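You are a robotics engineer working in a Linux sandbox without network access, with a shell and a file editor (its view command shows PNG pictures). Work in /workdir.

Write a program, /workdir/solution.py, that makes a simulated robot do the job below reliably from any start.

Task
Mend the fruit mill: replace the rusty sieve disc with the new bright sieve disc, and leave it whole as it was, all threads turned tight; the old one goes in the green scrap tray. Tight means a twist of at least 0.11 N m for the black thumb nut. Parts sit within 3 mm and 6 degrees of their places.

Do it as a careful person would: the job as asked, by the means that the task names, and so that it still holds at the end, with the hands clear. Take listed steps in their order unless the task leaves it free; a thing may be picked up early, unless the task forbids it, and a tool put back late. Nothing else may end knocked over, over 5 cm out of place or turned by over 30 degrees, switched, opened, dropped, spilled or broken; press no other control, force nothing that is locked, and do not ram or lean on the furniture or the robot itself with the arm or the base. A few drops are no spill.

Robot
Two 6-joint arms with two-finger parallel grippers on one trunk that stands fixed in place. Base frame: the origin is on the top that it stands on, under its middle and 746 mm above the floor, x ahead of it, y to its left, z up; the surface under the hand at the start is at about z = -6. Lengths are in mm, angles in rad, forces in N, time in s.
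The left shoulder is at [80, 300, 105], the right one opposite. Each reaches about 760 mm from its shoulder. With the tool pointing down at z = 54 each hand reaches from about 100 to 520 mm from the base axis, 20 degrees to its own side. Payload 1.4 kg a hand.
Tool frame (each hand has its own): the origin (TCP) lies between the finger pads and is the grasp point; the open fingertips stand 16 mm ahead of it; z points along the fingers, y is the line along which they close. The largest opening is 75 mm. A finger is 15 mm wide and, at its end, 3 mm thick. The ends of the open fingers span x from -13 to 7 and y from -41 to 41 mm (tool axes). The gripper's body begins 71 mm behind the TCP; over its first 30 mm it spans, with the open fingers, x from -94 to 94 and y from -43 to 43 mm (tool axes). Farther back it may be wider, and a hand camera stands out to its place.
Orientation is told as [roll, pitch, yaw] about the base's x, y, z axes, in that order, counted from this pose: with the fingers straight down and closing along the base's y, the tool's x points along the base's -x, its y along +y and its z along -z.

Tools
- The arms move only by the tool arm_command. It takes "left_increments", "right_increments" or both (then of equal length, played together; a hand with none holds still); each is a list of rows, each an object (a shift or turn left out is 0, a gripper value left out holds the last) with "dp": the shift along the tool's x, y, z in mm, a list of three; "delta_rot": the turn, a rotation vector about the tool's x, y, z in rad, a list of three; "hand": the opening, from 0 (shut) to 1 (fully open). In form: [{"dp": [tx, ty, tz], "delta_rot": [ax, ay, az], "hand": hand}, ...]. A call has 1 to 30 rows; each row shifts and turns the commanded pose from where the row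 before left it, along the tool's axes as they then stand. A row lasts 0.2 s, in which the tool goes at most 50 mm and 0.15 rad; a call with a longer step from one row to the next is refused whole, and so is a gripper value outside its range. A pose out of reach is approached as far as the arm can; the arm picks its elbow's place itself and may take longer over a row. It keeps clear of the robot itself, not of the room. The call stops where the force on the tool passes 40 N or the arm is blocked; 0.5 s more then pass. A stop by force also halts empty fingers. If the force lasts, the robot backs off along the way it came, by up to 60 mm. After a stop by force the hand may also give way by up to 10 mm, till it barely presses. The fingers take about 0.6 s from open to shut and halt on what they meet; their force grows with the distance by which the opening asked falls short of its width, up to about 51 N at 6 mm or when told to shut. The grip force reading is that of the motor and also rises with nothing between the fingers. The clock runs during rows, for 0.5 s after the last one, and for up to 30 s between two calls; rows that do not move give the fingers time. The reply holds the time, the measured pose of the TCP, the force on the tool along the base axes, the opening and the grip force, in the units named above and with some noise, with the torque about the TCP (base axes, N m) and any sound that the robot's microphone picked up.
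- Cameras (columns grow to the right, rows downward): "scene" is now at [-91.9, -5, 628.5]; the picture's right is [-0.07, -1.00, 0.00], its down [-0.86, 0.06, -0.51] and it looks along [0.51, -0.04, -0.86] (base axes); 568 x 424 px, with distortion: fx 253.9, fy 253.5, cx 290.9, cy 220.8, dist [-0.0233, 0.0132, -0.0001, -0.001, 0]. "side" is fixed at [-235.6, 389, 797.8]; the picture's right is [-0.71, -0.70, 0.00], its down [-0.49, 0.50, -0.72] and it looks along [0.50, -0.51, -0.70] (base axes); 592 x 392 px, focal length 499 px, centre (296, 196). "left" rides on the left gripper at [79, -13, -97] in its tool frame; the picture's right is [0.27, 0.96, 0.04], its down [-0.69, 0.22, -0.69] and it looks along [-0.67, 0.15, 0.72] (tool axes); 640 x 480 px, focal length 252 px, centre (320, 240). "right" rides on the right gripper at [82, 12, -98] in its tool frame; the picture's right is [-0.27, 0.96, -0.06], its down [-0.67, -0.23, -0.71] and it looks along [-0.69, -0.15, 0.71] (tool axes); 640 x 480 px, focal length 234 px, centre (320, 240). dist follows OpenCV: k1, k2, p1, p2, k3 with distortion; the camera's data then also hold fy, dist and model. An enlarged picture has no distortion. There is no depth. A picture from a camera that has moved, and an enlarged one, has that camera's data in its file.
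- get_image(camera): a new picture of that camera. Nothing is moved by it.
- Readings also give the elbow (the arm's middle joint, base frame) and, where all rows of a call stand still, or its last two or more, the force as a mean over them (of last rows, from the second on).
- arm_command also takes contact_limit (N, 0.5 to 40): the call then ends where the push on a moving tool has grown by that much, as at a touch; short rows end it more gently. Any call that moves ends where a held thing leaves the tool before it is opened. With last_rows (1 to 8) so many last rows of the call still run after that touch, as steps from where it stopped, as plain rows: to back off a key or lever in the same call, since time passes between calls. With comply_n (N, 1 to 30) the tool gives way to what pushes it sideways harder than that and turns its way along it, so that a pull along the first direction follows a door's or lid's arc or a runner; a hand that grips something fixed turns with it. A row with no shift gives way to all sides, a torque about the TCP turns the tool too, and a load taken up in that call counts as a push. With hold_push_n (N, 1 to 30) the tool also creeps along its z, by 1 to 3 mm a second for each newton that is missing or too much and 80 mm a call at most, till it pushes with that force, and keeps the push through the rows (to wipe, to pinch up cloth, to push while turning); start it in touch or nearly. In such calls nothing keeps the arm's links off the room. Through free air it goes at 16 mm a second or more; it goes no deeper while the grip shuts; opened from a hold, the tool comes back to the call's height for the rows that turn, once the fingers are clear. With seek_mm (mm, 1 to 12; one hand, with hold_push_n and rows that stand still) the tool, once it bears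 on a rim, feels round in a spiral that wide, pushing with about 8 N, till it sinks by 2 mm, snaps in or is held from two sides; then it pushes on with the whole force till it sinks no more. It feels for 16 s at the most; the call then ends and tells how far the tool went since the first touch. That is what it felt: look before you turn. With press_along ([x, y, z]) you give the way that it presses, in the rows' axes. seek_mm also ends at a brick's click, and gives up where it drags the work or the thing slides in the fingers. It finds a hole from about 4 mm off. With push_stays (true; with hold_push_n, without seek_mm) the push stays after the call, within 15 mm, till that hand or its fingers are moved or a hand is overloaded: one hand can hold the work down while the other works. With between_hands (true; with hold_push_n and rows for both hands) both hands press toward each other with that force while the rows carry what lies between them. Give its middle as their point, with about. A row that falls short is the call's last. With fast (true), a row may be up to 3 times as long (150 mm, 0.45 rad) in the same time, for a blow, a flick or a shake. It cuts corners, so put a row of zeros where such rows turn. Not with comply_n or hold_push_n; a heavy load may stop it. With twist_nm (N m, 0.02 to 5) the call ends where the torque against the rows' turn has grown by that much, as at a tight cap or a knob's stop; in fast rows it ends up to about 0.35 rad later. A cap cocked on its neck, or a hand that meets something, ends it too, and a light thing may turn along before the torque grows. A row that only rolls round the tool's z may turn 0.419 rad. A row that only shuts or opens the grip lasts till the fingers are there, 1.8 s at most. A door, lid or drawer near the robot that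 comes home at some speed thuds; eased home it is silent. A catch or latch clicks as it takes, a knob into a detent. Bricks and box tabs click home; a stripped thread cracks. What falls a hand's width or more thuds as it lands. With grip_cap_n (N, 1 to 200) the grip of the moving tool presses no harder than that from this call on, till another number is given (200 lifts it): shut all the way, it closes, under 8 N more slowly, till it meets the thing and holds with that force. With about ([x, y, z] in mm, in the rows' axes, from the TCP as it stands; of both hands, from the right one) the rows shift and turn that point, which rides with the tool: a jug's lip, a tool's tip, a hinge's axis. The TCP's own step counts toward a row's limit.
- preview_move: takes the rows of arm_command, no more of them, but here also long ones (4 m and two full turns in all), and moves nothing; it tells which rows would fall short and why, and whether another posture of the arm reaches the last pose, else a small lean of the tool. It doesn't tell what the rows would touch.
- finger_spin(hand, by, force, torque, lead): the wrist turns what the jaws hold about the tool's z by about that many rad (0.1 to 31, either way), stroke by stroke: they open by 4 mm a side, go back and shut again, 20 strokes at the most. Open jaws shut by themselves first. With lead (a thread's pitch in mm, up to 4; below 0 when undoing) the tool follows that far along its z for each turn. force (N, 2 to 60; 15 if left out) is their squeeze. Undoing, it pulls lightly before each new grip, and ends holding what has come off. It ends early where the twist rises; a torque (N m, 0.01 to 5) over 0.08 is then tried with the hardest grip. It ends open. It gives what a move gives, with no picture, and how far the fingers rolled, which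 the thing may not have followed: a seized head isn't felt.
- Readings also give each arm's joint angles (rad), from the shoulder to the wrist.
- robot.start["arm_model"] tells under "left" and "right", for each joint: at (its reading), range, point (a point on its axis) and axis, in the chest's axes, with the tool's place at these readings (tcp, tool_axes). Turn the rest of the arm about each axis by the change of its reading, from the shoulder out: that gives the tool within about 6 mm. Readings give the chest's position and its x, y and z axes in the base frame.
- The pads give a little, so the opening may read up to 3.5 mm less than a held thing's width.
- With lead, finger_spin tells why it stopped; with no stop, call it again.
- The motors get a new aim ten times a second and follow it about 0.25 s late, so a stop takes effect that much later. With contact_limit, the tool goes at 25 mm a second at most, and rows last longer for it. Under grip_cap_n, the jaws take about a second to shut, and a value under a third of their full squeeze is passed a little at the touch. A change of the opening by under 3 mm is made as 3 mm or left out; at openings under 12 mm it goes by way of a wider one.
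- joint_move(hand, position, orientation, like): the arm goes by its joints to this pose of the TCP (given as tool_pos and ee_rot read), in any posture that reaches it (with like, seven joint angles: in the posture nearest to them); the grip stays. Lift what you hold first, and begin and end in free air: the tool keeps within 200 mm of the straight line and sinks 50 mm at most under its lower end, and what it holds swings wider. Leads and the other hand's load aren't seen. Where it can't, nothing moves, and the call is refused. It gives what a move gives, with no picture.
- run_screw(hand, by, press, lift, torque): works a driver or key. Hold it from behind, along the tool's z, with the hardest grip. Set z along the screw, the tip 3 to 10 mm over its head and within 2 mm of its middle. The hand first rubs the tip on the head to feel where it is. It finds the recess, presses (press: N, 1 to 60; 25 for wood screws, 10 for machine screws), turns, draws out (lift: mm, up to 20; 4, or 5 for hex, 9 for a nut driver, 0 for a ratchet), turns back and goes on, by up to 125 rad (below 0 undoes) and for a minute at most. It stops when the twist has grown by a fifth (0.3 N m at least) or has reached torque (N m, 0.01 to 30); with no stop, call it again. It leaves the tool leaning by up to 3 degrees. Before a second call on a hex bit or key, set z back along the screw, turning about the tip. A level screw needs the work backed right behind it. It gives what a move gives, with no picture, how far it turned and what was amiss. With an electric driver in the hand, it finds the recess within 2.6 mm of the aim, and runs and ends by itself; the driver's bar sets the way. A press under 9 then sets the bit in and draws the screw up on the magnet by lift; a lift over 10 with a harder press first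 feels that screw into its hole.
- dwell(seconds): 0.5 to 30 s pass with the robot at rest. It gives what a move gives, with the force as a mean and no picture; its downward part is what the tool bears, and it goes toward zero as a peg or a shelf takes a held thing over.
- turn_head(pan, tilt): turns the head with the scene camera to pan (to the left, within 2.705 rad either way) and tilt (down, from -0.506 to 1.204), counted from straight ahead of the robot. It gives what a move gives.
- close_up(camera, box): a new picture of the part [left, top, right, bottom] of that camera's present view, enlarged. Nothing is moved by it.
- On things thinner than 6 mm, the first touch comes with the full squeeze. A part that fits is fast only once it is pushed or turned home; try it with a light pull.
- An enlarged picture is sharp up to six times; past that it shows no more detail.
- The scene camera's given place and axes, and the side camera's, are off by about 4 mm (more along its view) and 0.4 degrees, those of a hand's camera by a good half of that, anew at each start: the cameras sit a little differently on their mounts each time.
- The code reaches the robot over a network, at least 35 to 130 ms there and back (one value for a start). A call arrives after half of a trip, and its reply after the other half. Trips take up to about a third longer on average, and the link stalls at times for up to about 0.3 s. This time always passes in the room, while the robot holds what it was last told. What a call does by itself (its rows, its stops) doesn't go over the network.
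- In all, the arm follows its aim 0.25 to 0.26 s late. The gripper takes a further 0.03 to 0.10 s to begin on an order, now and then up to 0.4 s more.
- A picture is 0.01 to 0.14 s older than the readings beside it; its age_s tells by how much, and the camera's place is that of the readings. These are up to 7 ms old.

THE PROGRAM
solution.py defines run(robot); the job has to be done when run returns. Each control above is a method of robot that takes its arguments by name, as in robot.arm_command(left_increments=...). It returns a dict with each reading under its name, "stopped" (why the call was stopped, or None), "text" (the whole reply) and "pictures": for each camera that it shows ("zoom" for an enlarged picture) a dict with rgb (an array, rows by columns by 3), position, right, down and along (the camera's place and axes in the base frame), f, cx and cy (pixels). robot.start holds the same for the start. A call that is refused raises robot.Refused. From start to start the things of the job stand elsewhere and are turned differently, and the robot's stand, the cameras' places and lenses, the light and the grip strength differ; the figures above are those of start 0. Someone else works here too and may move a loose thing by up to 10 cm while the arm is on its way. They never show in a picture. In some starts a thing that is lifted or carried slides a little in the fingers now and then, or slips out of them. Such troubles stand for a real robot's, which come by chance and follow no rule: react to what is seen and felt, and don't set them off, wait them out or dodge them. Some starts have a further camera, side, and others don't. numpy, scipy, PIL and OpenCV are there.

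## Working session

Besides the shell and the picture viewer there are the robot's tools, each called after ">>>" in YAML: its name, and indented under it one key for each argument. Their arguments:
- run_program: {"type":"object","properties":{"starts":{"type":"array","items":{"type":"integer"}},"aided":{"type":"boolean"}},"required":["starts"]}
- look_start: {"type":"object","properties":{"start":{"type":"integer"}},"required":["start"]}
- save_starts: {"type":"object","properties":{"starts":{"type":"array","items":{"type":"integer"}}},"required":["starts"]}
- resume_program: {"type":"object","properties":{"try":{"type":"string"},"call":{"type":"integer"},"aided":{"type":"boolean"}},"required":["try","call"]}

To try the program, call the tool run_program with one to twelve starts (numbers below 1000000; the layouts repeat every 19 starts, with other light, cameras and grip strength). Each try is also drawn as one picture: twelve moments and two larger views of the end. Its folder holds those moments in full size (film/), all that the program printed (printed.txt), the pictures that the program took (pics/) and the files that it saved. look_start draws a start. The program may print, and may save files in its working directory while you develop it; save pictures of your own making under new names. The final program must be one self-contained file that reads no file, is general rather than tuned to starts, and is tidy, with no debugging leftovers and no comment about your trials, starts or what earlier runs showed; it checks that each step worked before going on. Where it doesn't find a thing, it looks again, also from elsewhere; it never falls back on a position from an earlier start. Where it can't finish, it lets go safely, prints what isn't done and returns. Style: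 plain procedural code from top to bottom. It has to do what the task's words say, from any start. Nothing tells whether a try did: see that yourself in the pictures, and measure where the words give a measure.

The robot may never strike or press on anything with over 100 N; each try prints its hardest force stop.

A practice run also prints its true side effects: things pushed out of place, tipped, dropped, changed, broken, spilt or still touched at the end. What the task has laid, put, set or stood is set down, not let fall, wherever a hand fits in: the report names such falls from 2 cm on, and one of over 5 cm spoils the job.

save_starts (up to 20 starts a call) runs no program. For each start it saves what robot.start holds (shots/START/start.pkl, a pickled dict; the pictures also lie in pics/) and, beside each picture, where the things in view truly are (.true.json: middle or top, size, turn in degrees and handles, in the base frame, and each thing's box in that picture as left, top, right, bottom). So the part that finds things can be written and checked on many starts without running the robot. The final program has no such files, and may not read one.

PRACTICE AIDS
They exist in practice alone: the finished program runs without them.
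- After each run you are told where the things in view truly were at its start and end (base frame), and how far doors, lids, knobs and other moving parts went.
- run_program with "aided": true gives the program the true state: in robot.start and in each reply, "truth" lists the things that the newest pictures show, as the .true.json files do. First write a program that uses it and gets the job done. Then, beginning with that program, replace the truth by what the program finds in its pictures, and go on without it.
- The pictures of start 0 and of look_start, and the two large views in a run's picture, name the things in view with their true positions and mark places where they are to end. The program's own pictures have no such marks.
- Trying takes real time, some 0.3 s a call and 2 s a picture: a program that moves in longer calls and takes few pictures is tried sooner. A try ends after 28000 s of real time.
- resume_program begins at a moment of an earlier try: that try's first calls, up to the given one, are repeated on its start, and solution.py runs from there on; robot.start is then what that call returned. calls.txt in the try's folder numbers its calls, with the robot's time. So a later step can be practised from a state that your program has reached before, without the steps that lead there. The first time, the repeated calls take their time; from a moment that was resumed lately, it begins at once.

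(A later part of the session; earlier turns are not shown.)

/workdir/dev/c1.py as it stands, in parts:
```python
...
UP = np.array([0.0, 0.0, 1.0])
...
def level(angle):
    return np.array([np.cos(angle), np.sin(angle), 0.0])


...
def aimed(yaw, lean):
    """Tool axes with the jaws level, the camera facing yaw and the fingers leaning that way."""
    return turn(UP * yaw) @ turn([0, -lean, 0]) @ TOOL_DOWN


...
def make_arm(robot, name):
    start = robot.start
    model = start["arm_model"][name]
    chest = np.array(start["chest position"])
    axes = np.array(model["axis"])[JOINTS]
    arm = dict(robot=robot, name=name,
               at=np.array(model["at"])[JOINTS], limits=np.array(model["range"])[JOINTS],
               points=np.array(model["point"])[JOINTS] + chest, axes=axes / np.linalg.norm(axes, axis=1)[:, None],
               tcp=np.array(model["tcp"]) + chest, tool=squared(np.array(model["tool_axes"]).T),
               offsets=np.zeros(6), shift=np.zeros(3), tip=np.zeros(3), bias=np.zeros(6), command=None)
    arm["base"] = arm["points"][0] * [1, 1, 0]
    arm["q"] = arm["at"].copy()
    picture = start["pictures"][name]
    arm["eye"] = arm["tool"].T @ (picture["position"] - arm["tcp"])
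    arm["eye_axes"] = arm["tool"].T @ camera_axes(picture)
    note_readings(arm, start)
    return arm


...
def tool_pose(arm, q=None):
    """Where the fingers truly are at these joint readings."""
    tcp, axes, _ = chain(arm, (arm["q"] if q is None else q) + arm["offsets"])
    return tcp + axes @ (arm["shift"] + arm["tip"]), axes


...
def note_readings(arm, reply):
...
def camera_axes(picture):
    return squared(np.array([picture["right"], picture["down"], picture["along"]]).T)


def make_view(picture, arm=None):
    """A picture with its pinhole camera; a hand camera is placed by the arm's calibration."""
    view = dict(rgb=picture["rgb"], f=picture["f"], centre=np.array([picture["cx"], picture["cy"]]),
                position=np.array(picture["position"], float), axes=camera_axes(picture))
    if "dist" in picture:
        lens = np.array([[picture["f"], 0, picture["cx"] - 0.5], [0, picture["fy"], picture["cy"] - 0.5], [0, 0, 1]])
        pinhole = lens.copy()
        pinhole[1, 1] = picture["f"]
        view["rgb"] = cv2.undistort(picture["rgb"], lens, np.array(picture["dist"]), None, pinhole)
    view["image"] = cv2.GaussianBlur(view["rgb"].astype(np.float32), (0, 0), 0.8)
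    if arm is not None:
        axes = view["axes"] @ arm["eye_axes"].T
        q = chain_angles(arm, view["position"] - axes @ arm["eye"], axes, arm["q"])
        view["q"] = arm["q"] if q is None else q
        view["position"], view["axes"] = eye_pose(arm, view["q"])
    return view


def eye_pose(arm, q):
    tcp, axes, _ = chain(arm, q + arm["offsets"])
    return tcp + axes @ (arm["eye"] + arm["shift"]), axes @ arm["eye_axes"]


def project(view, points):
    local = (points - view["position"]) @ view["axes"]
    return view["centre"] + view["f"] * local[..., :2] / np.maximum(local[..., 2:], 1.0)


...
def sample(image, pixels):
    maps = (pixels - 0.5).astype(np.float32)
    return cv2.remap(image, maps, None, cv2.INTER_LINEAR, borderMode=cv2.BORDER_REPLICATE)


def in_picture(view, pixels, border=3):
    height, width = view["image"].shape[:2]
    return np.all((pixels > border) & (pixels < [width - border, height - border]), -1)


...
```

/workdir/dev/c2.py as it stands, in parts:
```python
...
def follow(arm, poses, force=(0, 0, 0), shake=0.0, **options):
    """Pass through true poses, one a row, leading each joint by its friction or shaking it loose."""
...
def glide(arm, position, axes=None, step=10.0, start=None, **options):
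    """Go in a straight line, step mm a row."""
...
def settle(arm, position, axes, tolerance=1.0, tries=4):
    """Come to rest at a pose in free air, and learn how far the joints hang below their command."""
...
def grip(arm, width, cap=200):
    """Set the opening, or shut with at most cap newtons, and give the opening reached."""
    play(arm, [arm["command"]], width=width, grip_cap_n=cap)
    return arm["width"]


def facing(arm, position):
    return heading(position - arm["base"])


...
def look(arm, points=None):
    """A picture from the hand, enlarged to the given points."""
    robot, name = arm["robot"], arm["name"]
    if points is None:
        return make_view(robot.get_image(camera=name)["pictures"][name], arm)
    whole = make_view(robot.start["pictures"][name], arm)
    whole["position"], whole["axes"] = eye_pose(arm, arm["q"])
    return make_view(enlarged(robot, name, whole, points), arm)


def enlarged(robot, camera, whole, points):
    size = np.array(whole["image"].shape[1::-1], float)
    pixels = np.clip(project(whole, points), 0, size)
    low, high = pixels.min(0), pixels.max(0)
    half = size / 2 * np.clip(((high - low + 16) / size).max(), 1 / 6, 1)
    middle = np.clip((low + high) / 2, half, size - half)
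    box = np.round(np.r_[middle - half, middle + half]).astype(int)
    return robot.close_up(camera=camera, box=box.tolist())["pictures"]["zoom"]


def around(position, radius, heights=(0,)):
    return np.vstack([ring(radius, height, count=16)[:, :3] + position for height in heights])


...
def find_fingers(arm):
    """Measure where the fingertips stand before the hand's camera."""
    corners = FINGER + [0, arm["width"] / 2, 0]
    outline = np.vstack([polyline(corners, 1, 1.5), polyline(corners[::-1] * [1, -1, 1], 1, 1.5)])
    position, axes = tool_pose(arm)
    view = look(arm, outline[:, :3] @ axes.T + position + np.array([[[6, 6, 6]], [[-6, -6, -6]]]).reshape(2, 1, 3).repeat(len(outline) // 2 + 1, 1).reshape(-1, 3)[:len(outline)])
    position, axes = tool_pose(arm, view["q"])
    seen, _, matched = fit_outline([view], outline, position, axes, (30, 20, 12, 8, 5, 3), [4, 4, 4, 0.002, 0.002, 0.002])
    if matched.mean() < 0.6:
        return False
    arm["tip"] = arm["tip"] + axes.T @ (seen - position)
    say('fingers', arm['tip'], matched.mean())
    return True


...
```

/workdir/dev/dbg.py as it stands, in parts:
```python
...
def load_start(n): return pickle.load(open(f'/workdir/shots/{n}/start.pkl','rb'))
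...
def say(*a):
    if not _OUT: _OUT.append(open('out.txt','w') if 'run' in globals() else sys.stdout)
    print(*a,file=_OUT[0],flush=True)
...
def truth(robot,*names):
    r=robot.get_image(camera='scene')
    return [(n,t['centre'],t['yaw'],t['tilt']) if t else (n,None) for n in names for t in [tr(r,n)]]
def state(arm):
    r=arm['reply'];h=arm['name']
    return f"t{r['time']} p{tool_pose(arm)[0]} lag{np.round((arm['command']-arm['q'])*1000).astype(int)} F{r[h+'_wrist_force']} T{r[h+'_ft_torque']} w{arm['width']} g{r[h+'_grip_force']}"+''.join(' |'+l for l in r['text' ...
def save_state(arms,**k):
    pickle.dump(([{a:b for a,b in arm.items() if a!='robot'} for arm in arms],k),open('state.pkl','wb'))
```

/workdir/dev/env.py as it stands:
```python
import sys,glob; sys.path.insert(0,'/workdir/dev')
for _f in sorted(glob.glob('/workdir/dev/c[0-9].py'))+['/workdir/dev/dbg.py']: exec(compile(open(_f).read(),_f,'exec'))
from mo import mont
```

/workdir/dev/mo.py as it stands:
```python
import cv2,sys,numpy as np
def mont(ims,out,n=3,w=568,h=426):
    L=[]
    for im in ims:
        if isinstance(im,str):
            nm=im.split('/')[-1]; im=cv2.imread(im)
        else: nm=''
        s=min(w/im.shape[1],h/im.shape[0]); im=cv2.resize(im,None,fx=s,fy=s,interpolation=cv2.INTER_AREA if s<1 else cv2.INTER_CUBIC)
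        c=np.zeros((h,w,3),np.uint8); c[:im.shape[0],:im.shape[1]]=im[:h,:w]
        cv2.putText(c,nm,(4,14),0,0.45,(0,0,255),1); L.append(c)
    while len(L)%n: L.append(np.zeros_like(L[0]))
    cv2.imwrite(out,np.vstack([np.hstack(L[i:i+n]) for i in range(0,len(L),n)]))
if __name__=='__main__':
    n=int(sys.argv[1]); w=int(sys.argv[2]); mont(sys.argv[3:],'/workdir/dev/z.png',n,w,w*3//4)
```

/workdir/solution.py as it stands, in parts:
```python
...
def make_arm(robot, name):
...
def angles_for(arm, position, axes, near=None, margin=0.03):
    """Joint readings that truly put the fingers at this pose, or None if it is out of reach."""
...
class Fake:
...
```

View /workdir/start0/pics/000_side.png

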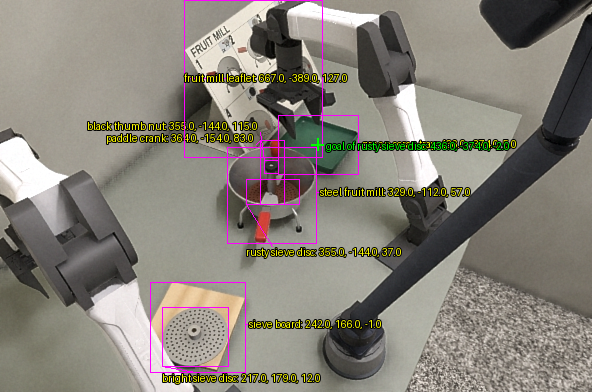

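```bash
cd /workdir; cat runs/009_start1/out.txt | cut -c1-260 | head -90; ls runs/009_start1 runs/009_start1/pics | head -80; nproc; free -g
```

```text
true [243.0, 7.0, 117.0] -4.0
fingers [-1.69  3.28  2.35] 0.8604651162790697
survey left 0.17 182
survey left 0.22 120
survey left 0.17 135
survey left 0.22 122
survey left 0.48 109
survey left 0.33 116
survey left 0.43 125
fingers [-4.09  0.36  4.14] 0.9069767441860465
survey right 0.17 216
survey right 0.22 185
survey right 0.2 209
survey right 0.22 172
survey right 0.48 163
survey right 0.33 173
survey right 0.48 176
calibrated [248.32  11.5   -8.36] [(array([-2.29,  0.71,  0.02,  2.43,  0.47,  1.67]), array([ 5.51, -3.67, -1.88])), (array([ 1.67, -0.15, -0.12, -3.15, -0.56,  0.39]), array([ 7.97,  0.11, -2.76]))] 0.51 2.66
lean 0.2
rim [-0.86  0.55  0.73] [0. 0. 1.]
0 at t83.8 p[248.28  13.8  119.48] lag[ -2 -10   0  -1  -3  -4] F[-0.3, 0.2, -1.9] T[-0.01, -0.02, -0.01] w46.0 g0.0
  shut t85.7 p[248.1   13.79 119.48] lag[-2 -9  0 -1 -3 -2] F[-0.7, 2.2, -0.5] T[0.0, 0.01, -0.01] w26.5 g26.1
  turned t90.5 p[244.52  10.44 119.68] lag[ -4 -11  -6   9   4   8] F[-0.4, 0.4, -1.0] T[-0.07, 0.01, -0.07] w26.5 g26.3
  pulled t92.0 p[244.92  10.42 120.08] lag[ -2 -28 -18   2   1   6] F[0.7, -0.8, 0.0] T[-0.07, 0.03, -0.05] w26.5 g25.8 [('nut', [243.0, 7.0, 117.0], 22.0, 0), ('steel', [261.0, 45.0, 59.0], -116.0, 0), ('crank', [237.0, -5.0, 84.0], -116.0, 1)]
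1 at t102.7 p[248.78  13.76 122.56] lag[ 0 -7  1 -1 -2 -5] F[0.8, -0.7, 0.0] T[0.05, 0.01, 0.02] w45.5 g0.1
  shut t104.6 p[248.48  13.96 122.46] lag[ 0 -6 -2  0 -2 -5] F[0.5, -0.4, 1.2] T[0.02, 0.01, 0.0] w27.0 g26.2
  turned t109.4 p[244.33  10.39 123.26] lag[-2 -8  0  4  8 11] F[-1.2, 2.4, -0.7] T[-0.28, 0.05, -0.07] w27.0 g25.5
  pulled t110.9 p[244.81  10.66 123.55] lag[  1 -23 -14  -2   5   8] F[-1.4, 3.9, -1.4] T[-0.3, 0.01, -0.02] w27.0 g26.1 [('nut', [243.0, 7.0, 118.0], 158.0, 0), ('steel', [261.0, 45.0, 59.0], -116.0, 0), ('crank', [237.0, -5.0, 84.0], -116.0, 1)]
2 at t121.6 p[248.57  13.02 125.3 ] lag[-2 -5  6 -3 -3 -4] F[-1.2, 2.4, -1.5] T[0.02, -0.01, 0.0] w46.0 g0.0
  shut t123.5 p[248.41  13.72 125.24] lag[-1 -5  5 -6 -3 -6] F[-1.1, 1.0, 0.3] T[0.03, 0.02, -0.01] w26.2 g25.7
  turned t128.3 p[244.25  10.57 125.35] lag[-4 -7  8 -4  4 10] F[-1.0, 1.7, 0.7] T[-0.05, 0.03, -0.09] w26.2 g25.0
  pulled t129.8 p[244.56  10.46 125.83] lag[ -3 -23  -4 -10   0   8] F[-0.5, 0.5, -2.0] T[0.04, 0.1, -0.06] w26.2 g25.2 [('nut', [243.0, 7.0, 118.0], -66.0, 0), ('steel', [261.0, 45.0, 59.0], -116.0, 0), ('crank', [237.0, -5.0, 84.0], -116.0, 1)]
3 at t140.5 p[248.99  13.86 123.6 ] lag[  0 -10   4  -4  -3  -4] F[-1.6, 2.5, -2.0] T[-0.02, -0.02, 0.02] w46.2 g0.1
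  shut t142.4 p[248.19  13.84 123.44] lag[ -1 -11   5  -6  -3  -6] F[-0.6, 2.2, 0.3] T[0.0, 0.04, -0.01] w27.0 g25.8
  turned t147.2 p[243.96   9.97 123.88] lag[ -3 -11   2   3   8  10] F[-0.7, 2.5, 0.6] T[-0.28, 0.05, -0.1] w27.0 g25.8
  pulled t148.7 p[244.36  10.25 124.15] lag[ -2 -26 -12  -3   2   3] F[0.6, -1.1, 0.1] T[-0.23, 0.06, -0.04] w27.0 g25.4 [('nut', [243.0, 7.0, 119.0], 71.0, 0), ('steel', [261.0, 45.0, 59.0], -116.0, 0), ('crank', [237.0, -5.0, 84.0], -116.0, 1)]
4 at t159.5 p[248.66  12.82 125.79] lag[-1 -8  6 -2 -2 -5] F[0.3, -1.4, 0.5] T[0.02, 0.0, 0.03] w46.0 g0.1
  shut t161.3 p[248.03  13.4  125.64] lag[-1 -8  6 -5 -1 -6] F[0.4, -0.5, 1.8] T[0.06, 0.05, 0.05] w26.5 g26.1
  turned t166.2 p[244.76  10.39 126.06] lag[ -3 -12  10  -2   4  12] F[-1.1, 2.5, 0.0] T[-0.11, 0.06, -0.09] w26.5 g25.3
  pulled t167.6 p[244.79  10.16 126.53] lag[ -3 -27  -4  -8  -2   5] F[0.1, 0.4, -1.8] T[-0.15, 0.03, -0.02] w26.5 g25.2 [('nut', [243.0, 7.0, 119.0], -153.0, 0), ('steel', [261.0, 45.0, 59.0], -116.0, 0), ('crank', [237.0, -5.0, 84.0], -116.0, 1)]
5 at t178.4 p[248.19  12.89 127.13] lag[-3 -9 11 -7 -3 -5] F[0.7, -1.1, 1.4] T[0.03, 0.02, 0.0] w46.5 g0.1
  shut t180.2 p[248.16  13.29 127.16] lag[ -2 -10  12  -9  -3  -5] F[0.0, -1.2, 1.0] T[0.07, -0.03, -0.01] w27.0 g26.0
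  turned t185.1 p[244.76  10.35 127.25] lag[ -3 -12  13  -5   6   9] F[-1.1, 2.9, -0.2] T[-0.12, 0.08, -0.1] w27.0 g25.9
  pulled t186.5 p[244.79  10.04 127.73] lag[ -3 -27   1 -11   1   7] F[0.6, 1.5, -1.6] T[-0.11, 0.04, -0.05] w27.0 g26.0 [('nut', [243.0, 7.0, 120.0], -16.0, 0), ('steel', [261.0, 45.0, 59.0], -116.0, 0), ('crank', [237.0, -5.0, 84.0], -116.0, 1)]
6 at t200.6 p[248.35  13.33 125.01] lag[ -4 -16  10  -5  -4  -4] F[0.5, -1.5, -0.5] T[0.02, 0.0, 0.0] w46.0 g0.0
  shut t202.4 p[248.62  13.64 125.01] lag[ -3 -16  10  -4  -4  -5] F[-0.6, -0.7, 0.3] T[-0.03, -0.01, 0.03] w27.0 g25.9
  turned t207.3 p[244.66  10.18 125.29] lag[ -5 -20  10   0   4   9] F[1.6, 0.0, 0.4] T[-0.28, 0.05, -0.09] w26.8 g25.7
  pulled t208.7 p[245.44  10.47 125.77] lag[ -2 -36  -3  -6   1   6] F[0.6, 0.3, -3.9] T[-0.31, -0.01, -0.06] w26.8 g25.2 [('nut', [243.0, 7.0, 120.0], 120.0, 0), ('steel', [261.0, 45.0, 59.0], -116.0, 0), ('crank', [237.0, -5.0, 84.0], -116.0, 1)]
7 at t219.5 p[248.65  13.3  128.06] lag[ -3 -16  16  -9  -3  -4] F[1.6, -1.6, 0.9] T[0.03, -0.03, -0.01] w45.8 g0.1
  shut t221.5 p[248.73  13.6  128.06] lag[ -2 -15  15  -9  -3  -5] F[1.2, -2.1, 0.7] T[0.05, -0.02, 0.0] w26.8 g26.6
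  turned t226.4 p[244.84  10.76 128.24] lag[ -4 -16  14  -4   4  13] F[-1.9, 3.3, -0.7] T[-0.04, 0.02, -0.1] w26.5 g26.0
  pulled t227.8 p[244.78  10.43 128.62] lag[ -4 -31   0  -9   0   7] F[-0.7, 0.1, -0.6] T[0.04, 0.05, -0.06] w26.5 g26.0 [('nut', [243.0, 7.0, 121.0], -102.0, 0), ('steel', [261.0, 45.0, 59.0], -116.0, 0), ('crank', [237.0, -5.0, 84.0], -116.0, 1)]
8 at t238.6 p[247.77  13.55 129.95] lag[ -5 -14  19 -14  -4  -6] F[0.5, -0.6, -0.1] T[0.02, -0.03, 0.0] w45.5 g0.0
  shut t240.4 p[247.71  13.05 129.93] lag[ -6 -14  19 -12  -4  -6] F[0.0, 1.6, -0.4] T[-0.02, 0.05, -0.05] w27.0 g26.2
  turned t245.3 p[244.61  10.32 130.27] lag[ -7 -11  16  -5   2   7] F[0.9, -0.4, 1.6] T[0.21, 0.08, -0.13] w27.0 g26.4
  pulled t246.7 p[244.73  10.1  130.75] lag[ -7 -27   3 -11  -3   3] F[-0.4, 1.4, -2.6] T[0.11, 0.06, -0.04] w27.0 g27.1 [('nut', [243.0, 7.0, 121.0], 35.0, 0), ('steel', [261.0, 44.0, 59.0], -116.0, 0), ('crank', [237.0, -5.0, 84.0], -116.0, 1)]
9 at t257.5 p[249.23  13.42 127.97] lag[ -3 -18  17  -9  -5  -7] F[0.8, -4.0, 2.0] T[0.02, -0.04, 0.0] w46.0 g0.0
  shut t259.3 p[248.81  13.81 128.13] lag[ -3 -21  20 -15  -3  -6] F[-0.1, -0.6, 0.8] T[0.03, -0.05, 0.01] w26.5 g25.9
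  turned t264.2 p[244.18  10.32 128.16] lag[ -6 -18  11  -2   4   5] F[-0.7, -0.2, -0.2] T[-0.25, -0.04, -0.08] w26.5 g25.4
  pulled t265.6 p[244.7   10.22 128.94] lag[ -5 -35   1 -10  -1   2] F[2.3, -3.1, -1.3] T[-0.14, -0.03, -0.01] w26.5 g25.6 [('nut', [243.0, 7.0, 121.0], 171.0, 0), ('steel', [261.0, 44.0, 59.0], -116.0, 0), ('crank', [237.0, -5.0, 84.0], -116.0, 1)]
10 at t276.4 p[247.93  12.55 130.23] lag[ -7 -18  20 -11  -5  -8] F[0.3, 0.7, -0.2] T[0.02, -0.01, 0.08] w46.5 g0.0
  shut t278.4 p[247.61  12.84 130.26] lag[ -7 -18  21 -13  -5  -9] F[1.2, 0.4, 0.6] T[0.0, -0.02, 0.03] w27.0 g26.3
  turned t283.3 p[245.16  10.54 130.25] lag[ -5 -21  21  -7   4  10] F[0.6, 1.0, 0.7] T[-0.01, 0.17, -0.1] w27.0 g26.3
  pulled t284.8 p[245.57  10.53 130.74] lag[ -4 -37   9 -14  -1   6] F[0.9, -1.1, -3.2] T[-0.06, -0.01, -0.03] w27.0 g25.8 [('nut', [243.0, 7.0, 122.0], -52.0, 0), ('steel', [261.0, 44.0, 59.0], -116.0, 0), ('crank', [237.0, -5.0, 84.0], -116.0, 1)]
11 at t295.5 p[247.99  13.37 129.38] lag[ -7 -19  15  -8  -6  -7] F[-0.3, 0.8, -1.2] T[0.0, -0.02, -0.03] w46.0 g0.1
  shut t297.4 p[247.99  13.47 129.28] lag[ -7 -18  14  -8  -6  -7] F[1.1, 0.5, 0.2] T[-0.03, -0.05, -0.04] w26.2 g26.3
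  turned t302.2 p[245.01   9.74 129.42] lag[ -8 -21  13   1   1   4] F[-0.8, 0.3, -0.4] T[0.1, 0.17, -0.1] w26.2 g25.6
  pulled t303.7 p[244.95   9.41 130.3 ] lag[ -9 -37   2  -7  -2   1] F[-0.5, -0.7, -3.8] T[-0.03, 0.0, -0.07] w26.2 g25.7 [('nut', [243.0, 6.0, 122.0], 84.0, 0), ('steel', [260.0, 44.0, 59.0], -115.0, 0), ('crank', [237.0, -6.0, 84.0], -115.0, 1)]
12 at t314.5 p[248.2   13.24 131.82] lag[ -8 -16  16  -8  -7  -9] F[1.4, -0.3, -0.3] T[-0.01, -0.01, 0.02] w46.2 g0.0
  shut t316.5 p[248.34  12.85 131.72] lag[ -9 -18  17  -8  -9  -9] F[-1.3, 2.7, -0.5] T[-0.01, 0.06, 0.0] w27.0 g26.1
  turned t321.4 p[244.45   9.5  131.81] lag[-11 -19  17  -2   2   5] F[0.0, 0.2, -0.5] T[0.21, 0.13, -0.08] w27.0 g26.2
  pulled t322.8 p[244.67   9.39 132.28] lag[-11 -34   3  -8  -4   1] F[-0.8, -0.8, -3.3] T[0.16, 0.1, -0.09] w27.0 g26.0 [('nut', [243.0, 6.0, 123.0], -139.0, 0), ('steel', [260.0, 44.0, 59.0], -115.0, 0), ('crank', [237.0, -6.0, 84.0], -115.0, 1)]
13 at t333.6 p[248.15  13.85 131.27] lag[ -7 -16  12  -6  -6  -9] F[-1.7, 1.9, -1.6] T[0.01, 0.0, 0.06] w46.0 g0.0
  shut t335.4 p[248.58  13.36 131.5 ] lag[ -8 -15  11  -2  -8 -10] F[0.7, -1.5, 0.0] T[0.02, 0.1, 0.02] w26.5 g26.0
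  turned t340.3 p[243.78   9.09 131.43] lag[-13 -20  13   0   2   2] F[0.5, 0.0, 1.1] T[-0.03, 0.03, -0.09] w26.5 g25.9
  pulled t341.7 p[244.08   9.07 131.93] lag[-11 -37   1  -7   0   0] F[-1.3, 1.8, -5.8] T[-0.19, 0.02, -0.01] w26.5 g25.9 [('nut', [242.0, 5.0, 123.0], -3.0, 0), ('steel', [260.0, 44.0, 59.0], -115.0, 0), ('crank', [237.0, -6.0, 84.0], -115.0, 1)]
runs/009_start1:
calls.txt
film
film.png
out.txt
pics
printed.txt
solution.py
state.pkl

runs/009_start1/pics:
000_left.json
000_left.png
000_right.json
000_right.png
000_scene.json
000_scene.png
000_side.json
000_side.png
003_zoom.json
003_zoom.png
006_zoom.json
006_zoom.png
008_zoom.json
008_zoom.png
011_zoom.json
011_zoom.png
013_zoom.json
013_zoom.png
016_zoom.json
016_zoom.png
018_zoom.json
018_zoom.png
021_zoom.json
021_zoom.png
024_zoom.json
024_zoom.png
026_zoom.json
026_zoom.png
029_zoom.json
029_zoom.png
031_zoom.json
031_zoom.png
034_zoom.json
034_zoom.png
037_zoom.json
037_zoom.png
039_zoom.json
039_zoom.png
042_zoom.json
042_zoom.png
050_zoom.json
050_zoom.png
060_scene.json
060_scene.png
070_scene.json
070_scene.png
080_scene.json
080_scene.png
090_scene.json
090_scene.png
099_scene.json
099_scene.png
108_scene.json
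108_scene.png
119_scene.json
119_scene.png
128_scene.json
128_scene.png
137_scene.json
137_scene.png
146_scene.json
146_scene.png
155_scene.json
155_scene.png
164_scene.json
164_scene.png
173_scene.json
173_scene.png
182_scene.json
2
               total        used        free      shared  buff/cache   available
Mem:               3           0           3           0           0           3
Swap:              0           0           0
```

```bash
cd /workdir; ls runs/009_start1/pics | tail -8; python3 dev/mo.py 2 640 runs/009_start1/pics/050_zoom.png runs/009_start1/pics/*_left.png runs/009_start1/pics/011_zoom.png; tail -5 runs/009_start1/calls.txt; cat runs/009_start1/pics/050_zoom.json
```

```text
164_scene.json
164_scene.png
173_scene.json
173_scene.png
182_scene.json
182_scene.png
185_left.json
185_left.png
150 341.7 s arm_command
151 341.9 s get_image
152 343.3 s arm_command
153 344.3 s arm_command
154 344.5 s get_image
{"position": [174.5, 73.6, 242.7], "right": [0.8008, 0.5977, -0.0381], "down": [0.333, -0.3916, 0.8578], "along": [0.4978, -0.6996, -0.5127], "f": 459.1, "cx": 262.6, "cy": 437.6, "age_s": 0.032}
```

View /workdir/dev/z.png

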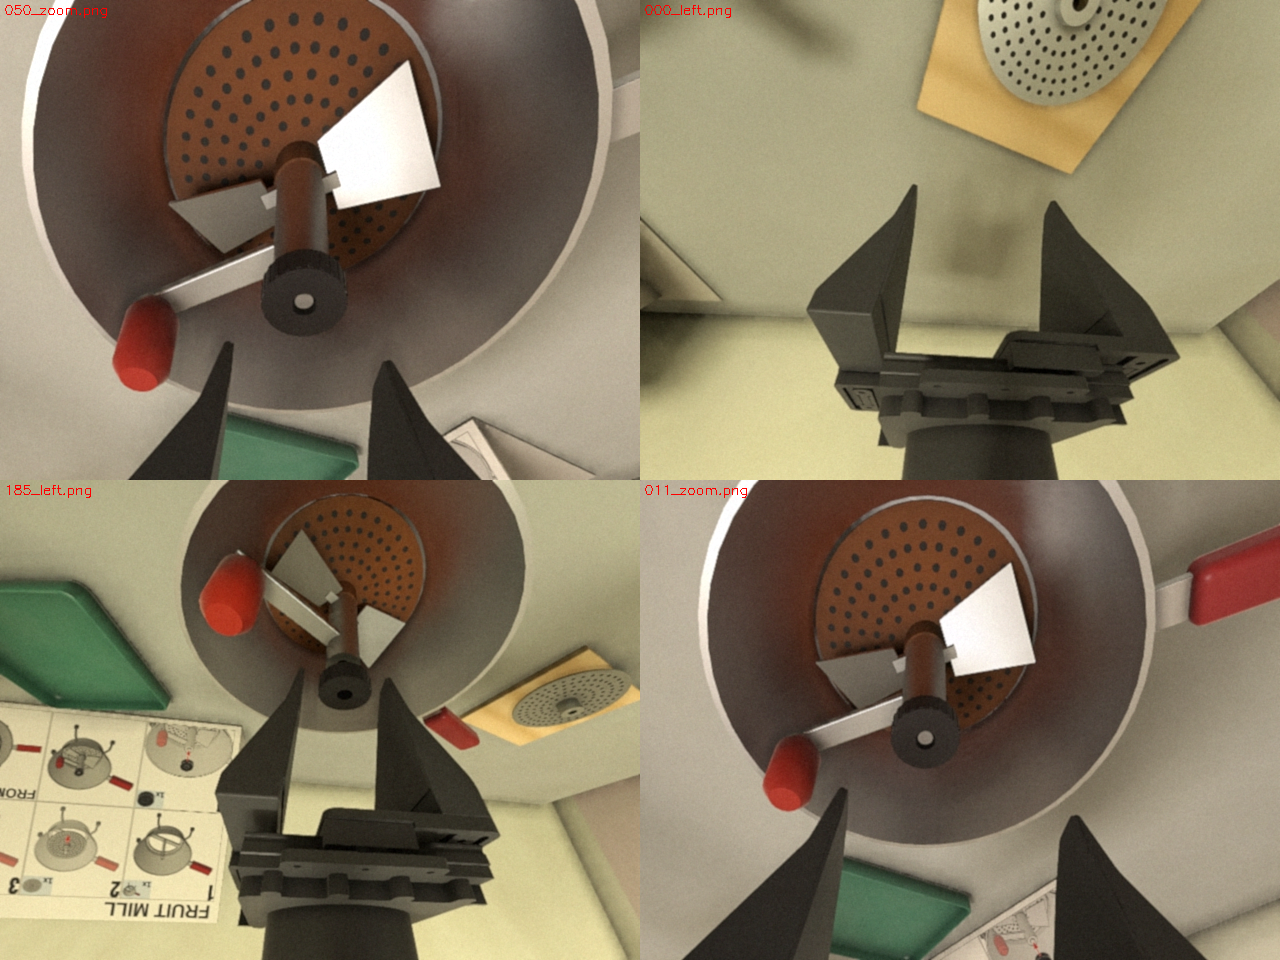

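```bash
cd /workdir; cat >> dev/dbg.py <<'EOF'
def load_state(robot,path):
    arms,k=pickle.load(open(path,'rb'))
    for a in arms: a['robot']=robot
    return arms,k
EOF
python3 - <<'EOF'
import re
s=open('/workdir/dev/c2.py').read()
s=s.replace('''    whole = make_view(robot.start["pictures"][name], arm)
    whole["position"], whole["axes"] = eye_pose(arm, arm["q"])
    return make_view(enlarged(robot, name, whole, points), arm)
''','''    return make_view(enlarged(robot, name, hand_view(arm), points), arm)


def hand_view(arm, q=None):
    """The hand's camera as it stands, without a picture."""
    position, axes = eye_pose(arm, arm["q"] if q is None else q)
    return dict(arm["lens"], position=position, axes=axes)
''')
s=s.replace('''size = np.array(whole["image"].shape[1::-1], float)''','''size = whole["size"]''')
s=s.replace('''view = look(arm, outline[:, :3] @ axes.T + position + np.array([[[6, 6, 6]], [[-6, -6, -6]]]).reshape(2, 1, 3).repeat(len(outline) // 2 + 1, 1).reshape(-1, 3)[:len(outline)])''',
'''view = look(arm, np.vstack([outline[:, :3] - 6, outline[:, :3] + 6]) @ axes.T + position)''')
open('/workdir/dev/c2.py','w').write(s)
s=open('/workdir/dev/c1.py').read()
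s=s.replace('''    note_readings(arm, start)
    return arm''','''    view = make_view(picture)
    arm["lens"] = {key: view[key] for key in ("f", "centre", "size")}
    note_readings(arm, start)
    return arm''')
s=s.replace('''                position=np.array(picture["position"], float), axes=camera_axes(picture))''','''                size=np.array(picture["rgb"].shape[1::-1], float),
                position=np.array(picture["position"], float), axes=camera_axes(picture))''')
s=s.replace('''    height, width = view["image"].shape[:2]
    return np.all((pixels > border) & (pixels < [width - border, height - border]), -1)''','''    return np.all((pixels > border) & (pixels < view["size"] - border), -1)''')
open('/workdir/dev/c1.py','w').write(s)
EOF
cat > dev/e7.py <<'EOF'
import time
def park(arm):
    side=1 if arm['name']=='left' else -1
    return arm['base']+level(side*0.25)*250+UP*215, aimed(side*0.25,0.35)
def run(robot):
    arms,K=load_state(robot,'/workdir/runs/009_start1/state.pkl'); foot=K['foot']; lean=K['lean']
    st=load_start(1)
    for a in arms:
        v=make_view(st['pictures'][a['name']]); a['lens']={k:v[k] for k in('f','centre','size')}
    a=arms[0]; yaw=facing(a,foot)
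    def pose(y,z): R=aimed(y,lean); return foot+UP*z-R@[0,0,10],R
    z=127.
    for k in range(16):
        t=time.time()
        follow(a,[pose(yaw+d,z) for d in np.linspace(1.2,-1.2,19)[1:]])
        settle(a,*pose(yaw-1.2,z),1.5,1); 
        grip(a,0,25); p0=tool_pose(a)[0]; say(k,'shut',state(a))
        z+=.42
        follow(a,[pose(yaw+d,z) for d in np.linspace(-1.2,1.2,19)[1:]]); say('  turned',state(a))
        follow(a,[pose(yaw+1.2,z+7)]*6,shake=1.0); say('  pulled',state(a), truth(robot,'nut','steel'), time.time()-t)
        if tool_pose(a)[0][2]-p0[2]>4.5: break
        follow(a,[pose(yaw+1.2,z)]*2)
        grip(a,40)
    look(a)
    glide(a,*pose(yaw+1.2,z+25),step=4); say('up',state(a), truth(robot,'nut','steel'))
    look(a,around(tool_pose(a)[0],30,(-40,10)))
    save_state(arms,foot=foot,lean=lean)
EOF
cat > dev/mk.sh <<'EOF'
#!/bin/sh
cd /workdir; cat dev/c[0-9].py dev/dbg.py dev/$1.py > solution.py; python3 -m py_compile solution.py && echo built
EOF
chmod +x dev/mk.sh; dev/mk.sh e7
```

```text
built
```

>>> resume_program:
  try: "009_start1"
  call: 154
  aided: true

```text
start 1: the program ran to its end; ended at 384 s after 18 calls; force stops 0; side effects: fm nut is still touched; picture: runs/010_start1/film.png
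truly, at the start (base frame, mm): steel fruit mill middle [261.0, 45.0, 59.0], turned -116.0 degrees; bright sieve disc middle [304.0, 334.0, 14.0], turned 88.0 degrees; paddle crank middle [237.0, -5.0, 84.0], turned -116.0 degrees; black thumb nut middle [243.0, 7.0, 117.0], turned -116.0 degrees; rusty sieve disc middle [243.0, 7.0, 39.0], turned -116.0 degrees; scrap top [419.0, -267.0, 0.0], turned -73.0 degrees; green scrap tray middle [419.0, -267.0, 7.0], turned -73.0 degrees; sieve board middle [325.0, 330.0, 0.0], turned -102.0 degrees; fruit mill leaflet middle [636.0, -262.0, 128.0], turned -82.0 degrees
truly, at the end (base frame, mm): steel fruit mill middle [260.0, 43.0, 59.0], turned -115.0 degrees; bright sieve disc middle [304.0, 334.0, 14.0], turned 88.0 degrees; paddle crank middle [237.0, -6.0, 84.0], turned -115.0 degrees; black thumb nut middle [243.0, 8.0, 150.0], turned -89.0 degrees; rusty sieve disc middle [242.0, 5.0, 39.0], turned -115.0 degrees; scrap top [419.0, -267.0, 0.0], turned -73.0 degrees; green scrap tray middle [419.0, -267.0, 7.0], turned -73.0 degrees; sieve board middle [325.0, 330.0, 0.0], turned -102.0 degrees; fruit mill leaflet middle [636.0, -262.0, 128.0], turned -82.0 degrees
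```

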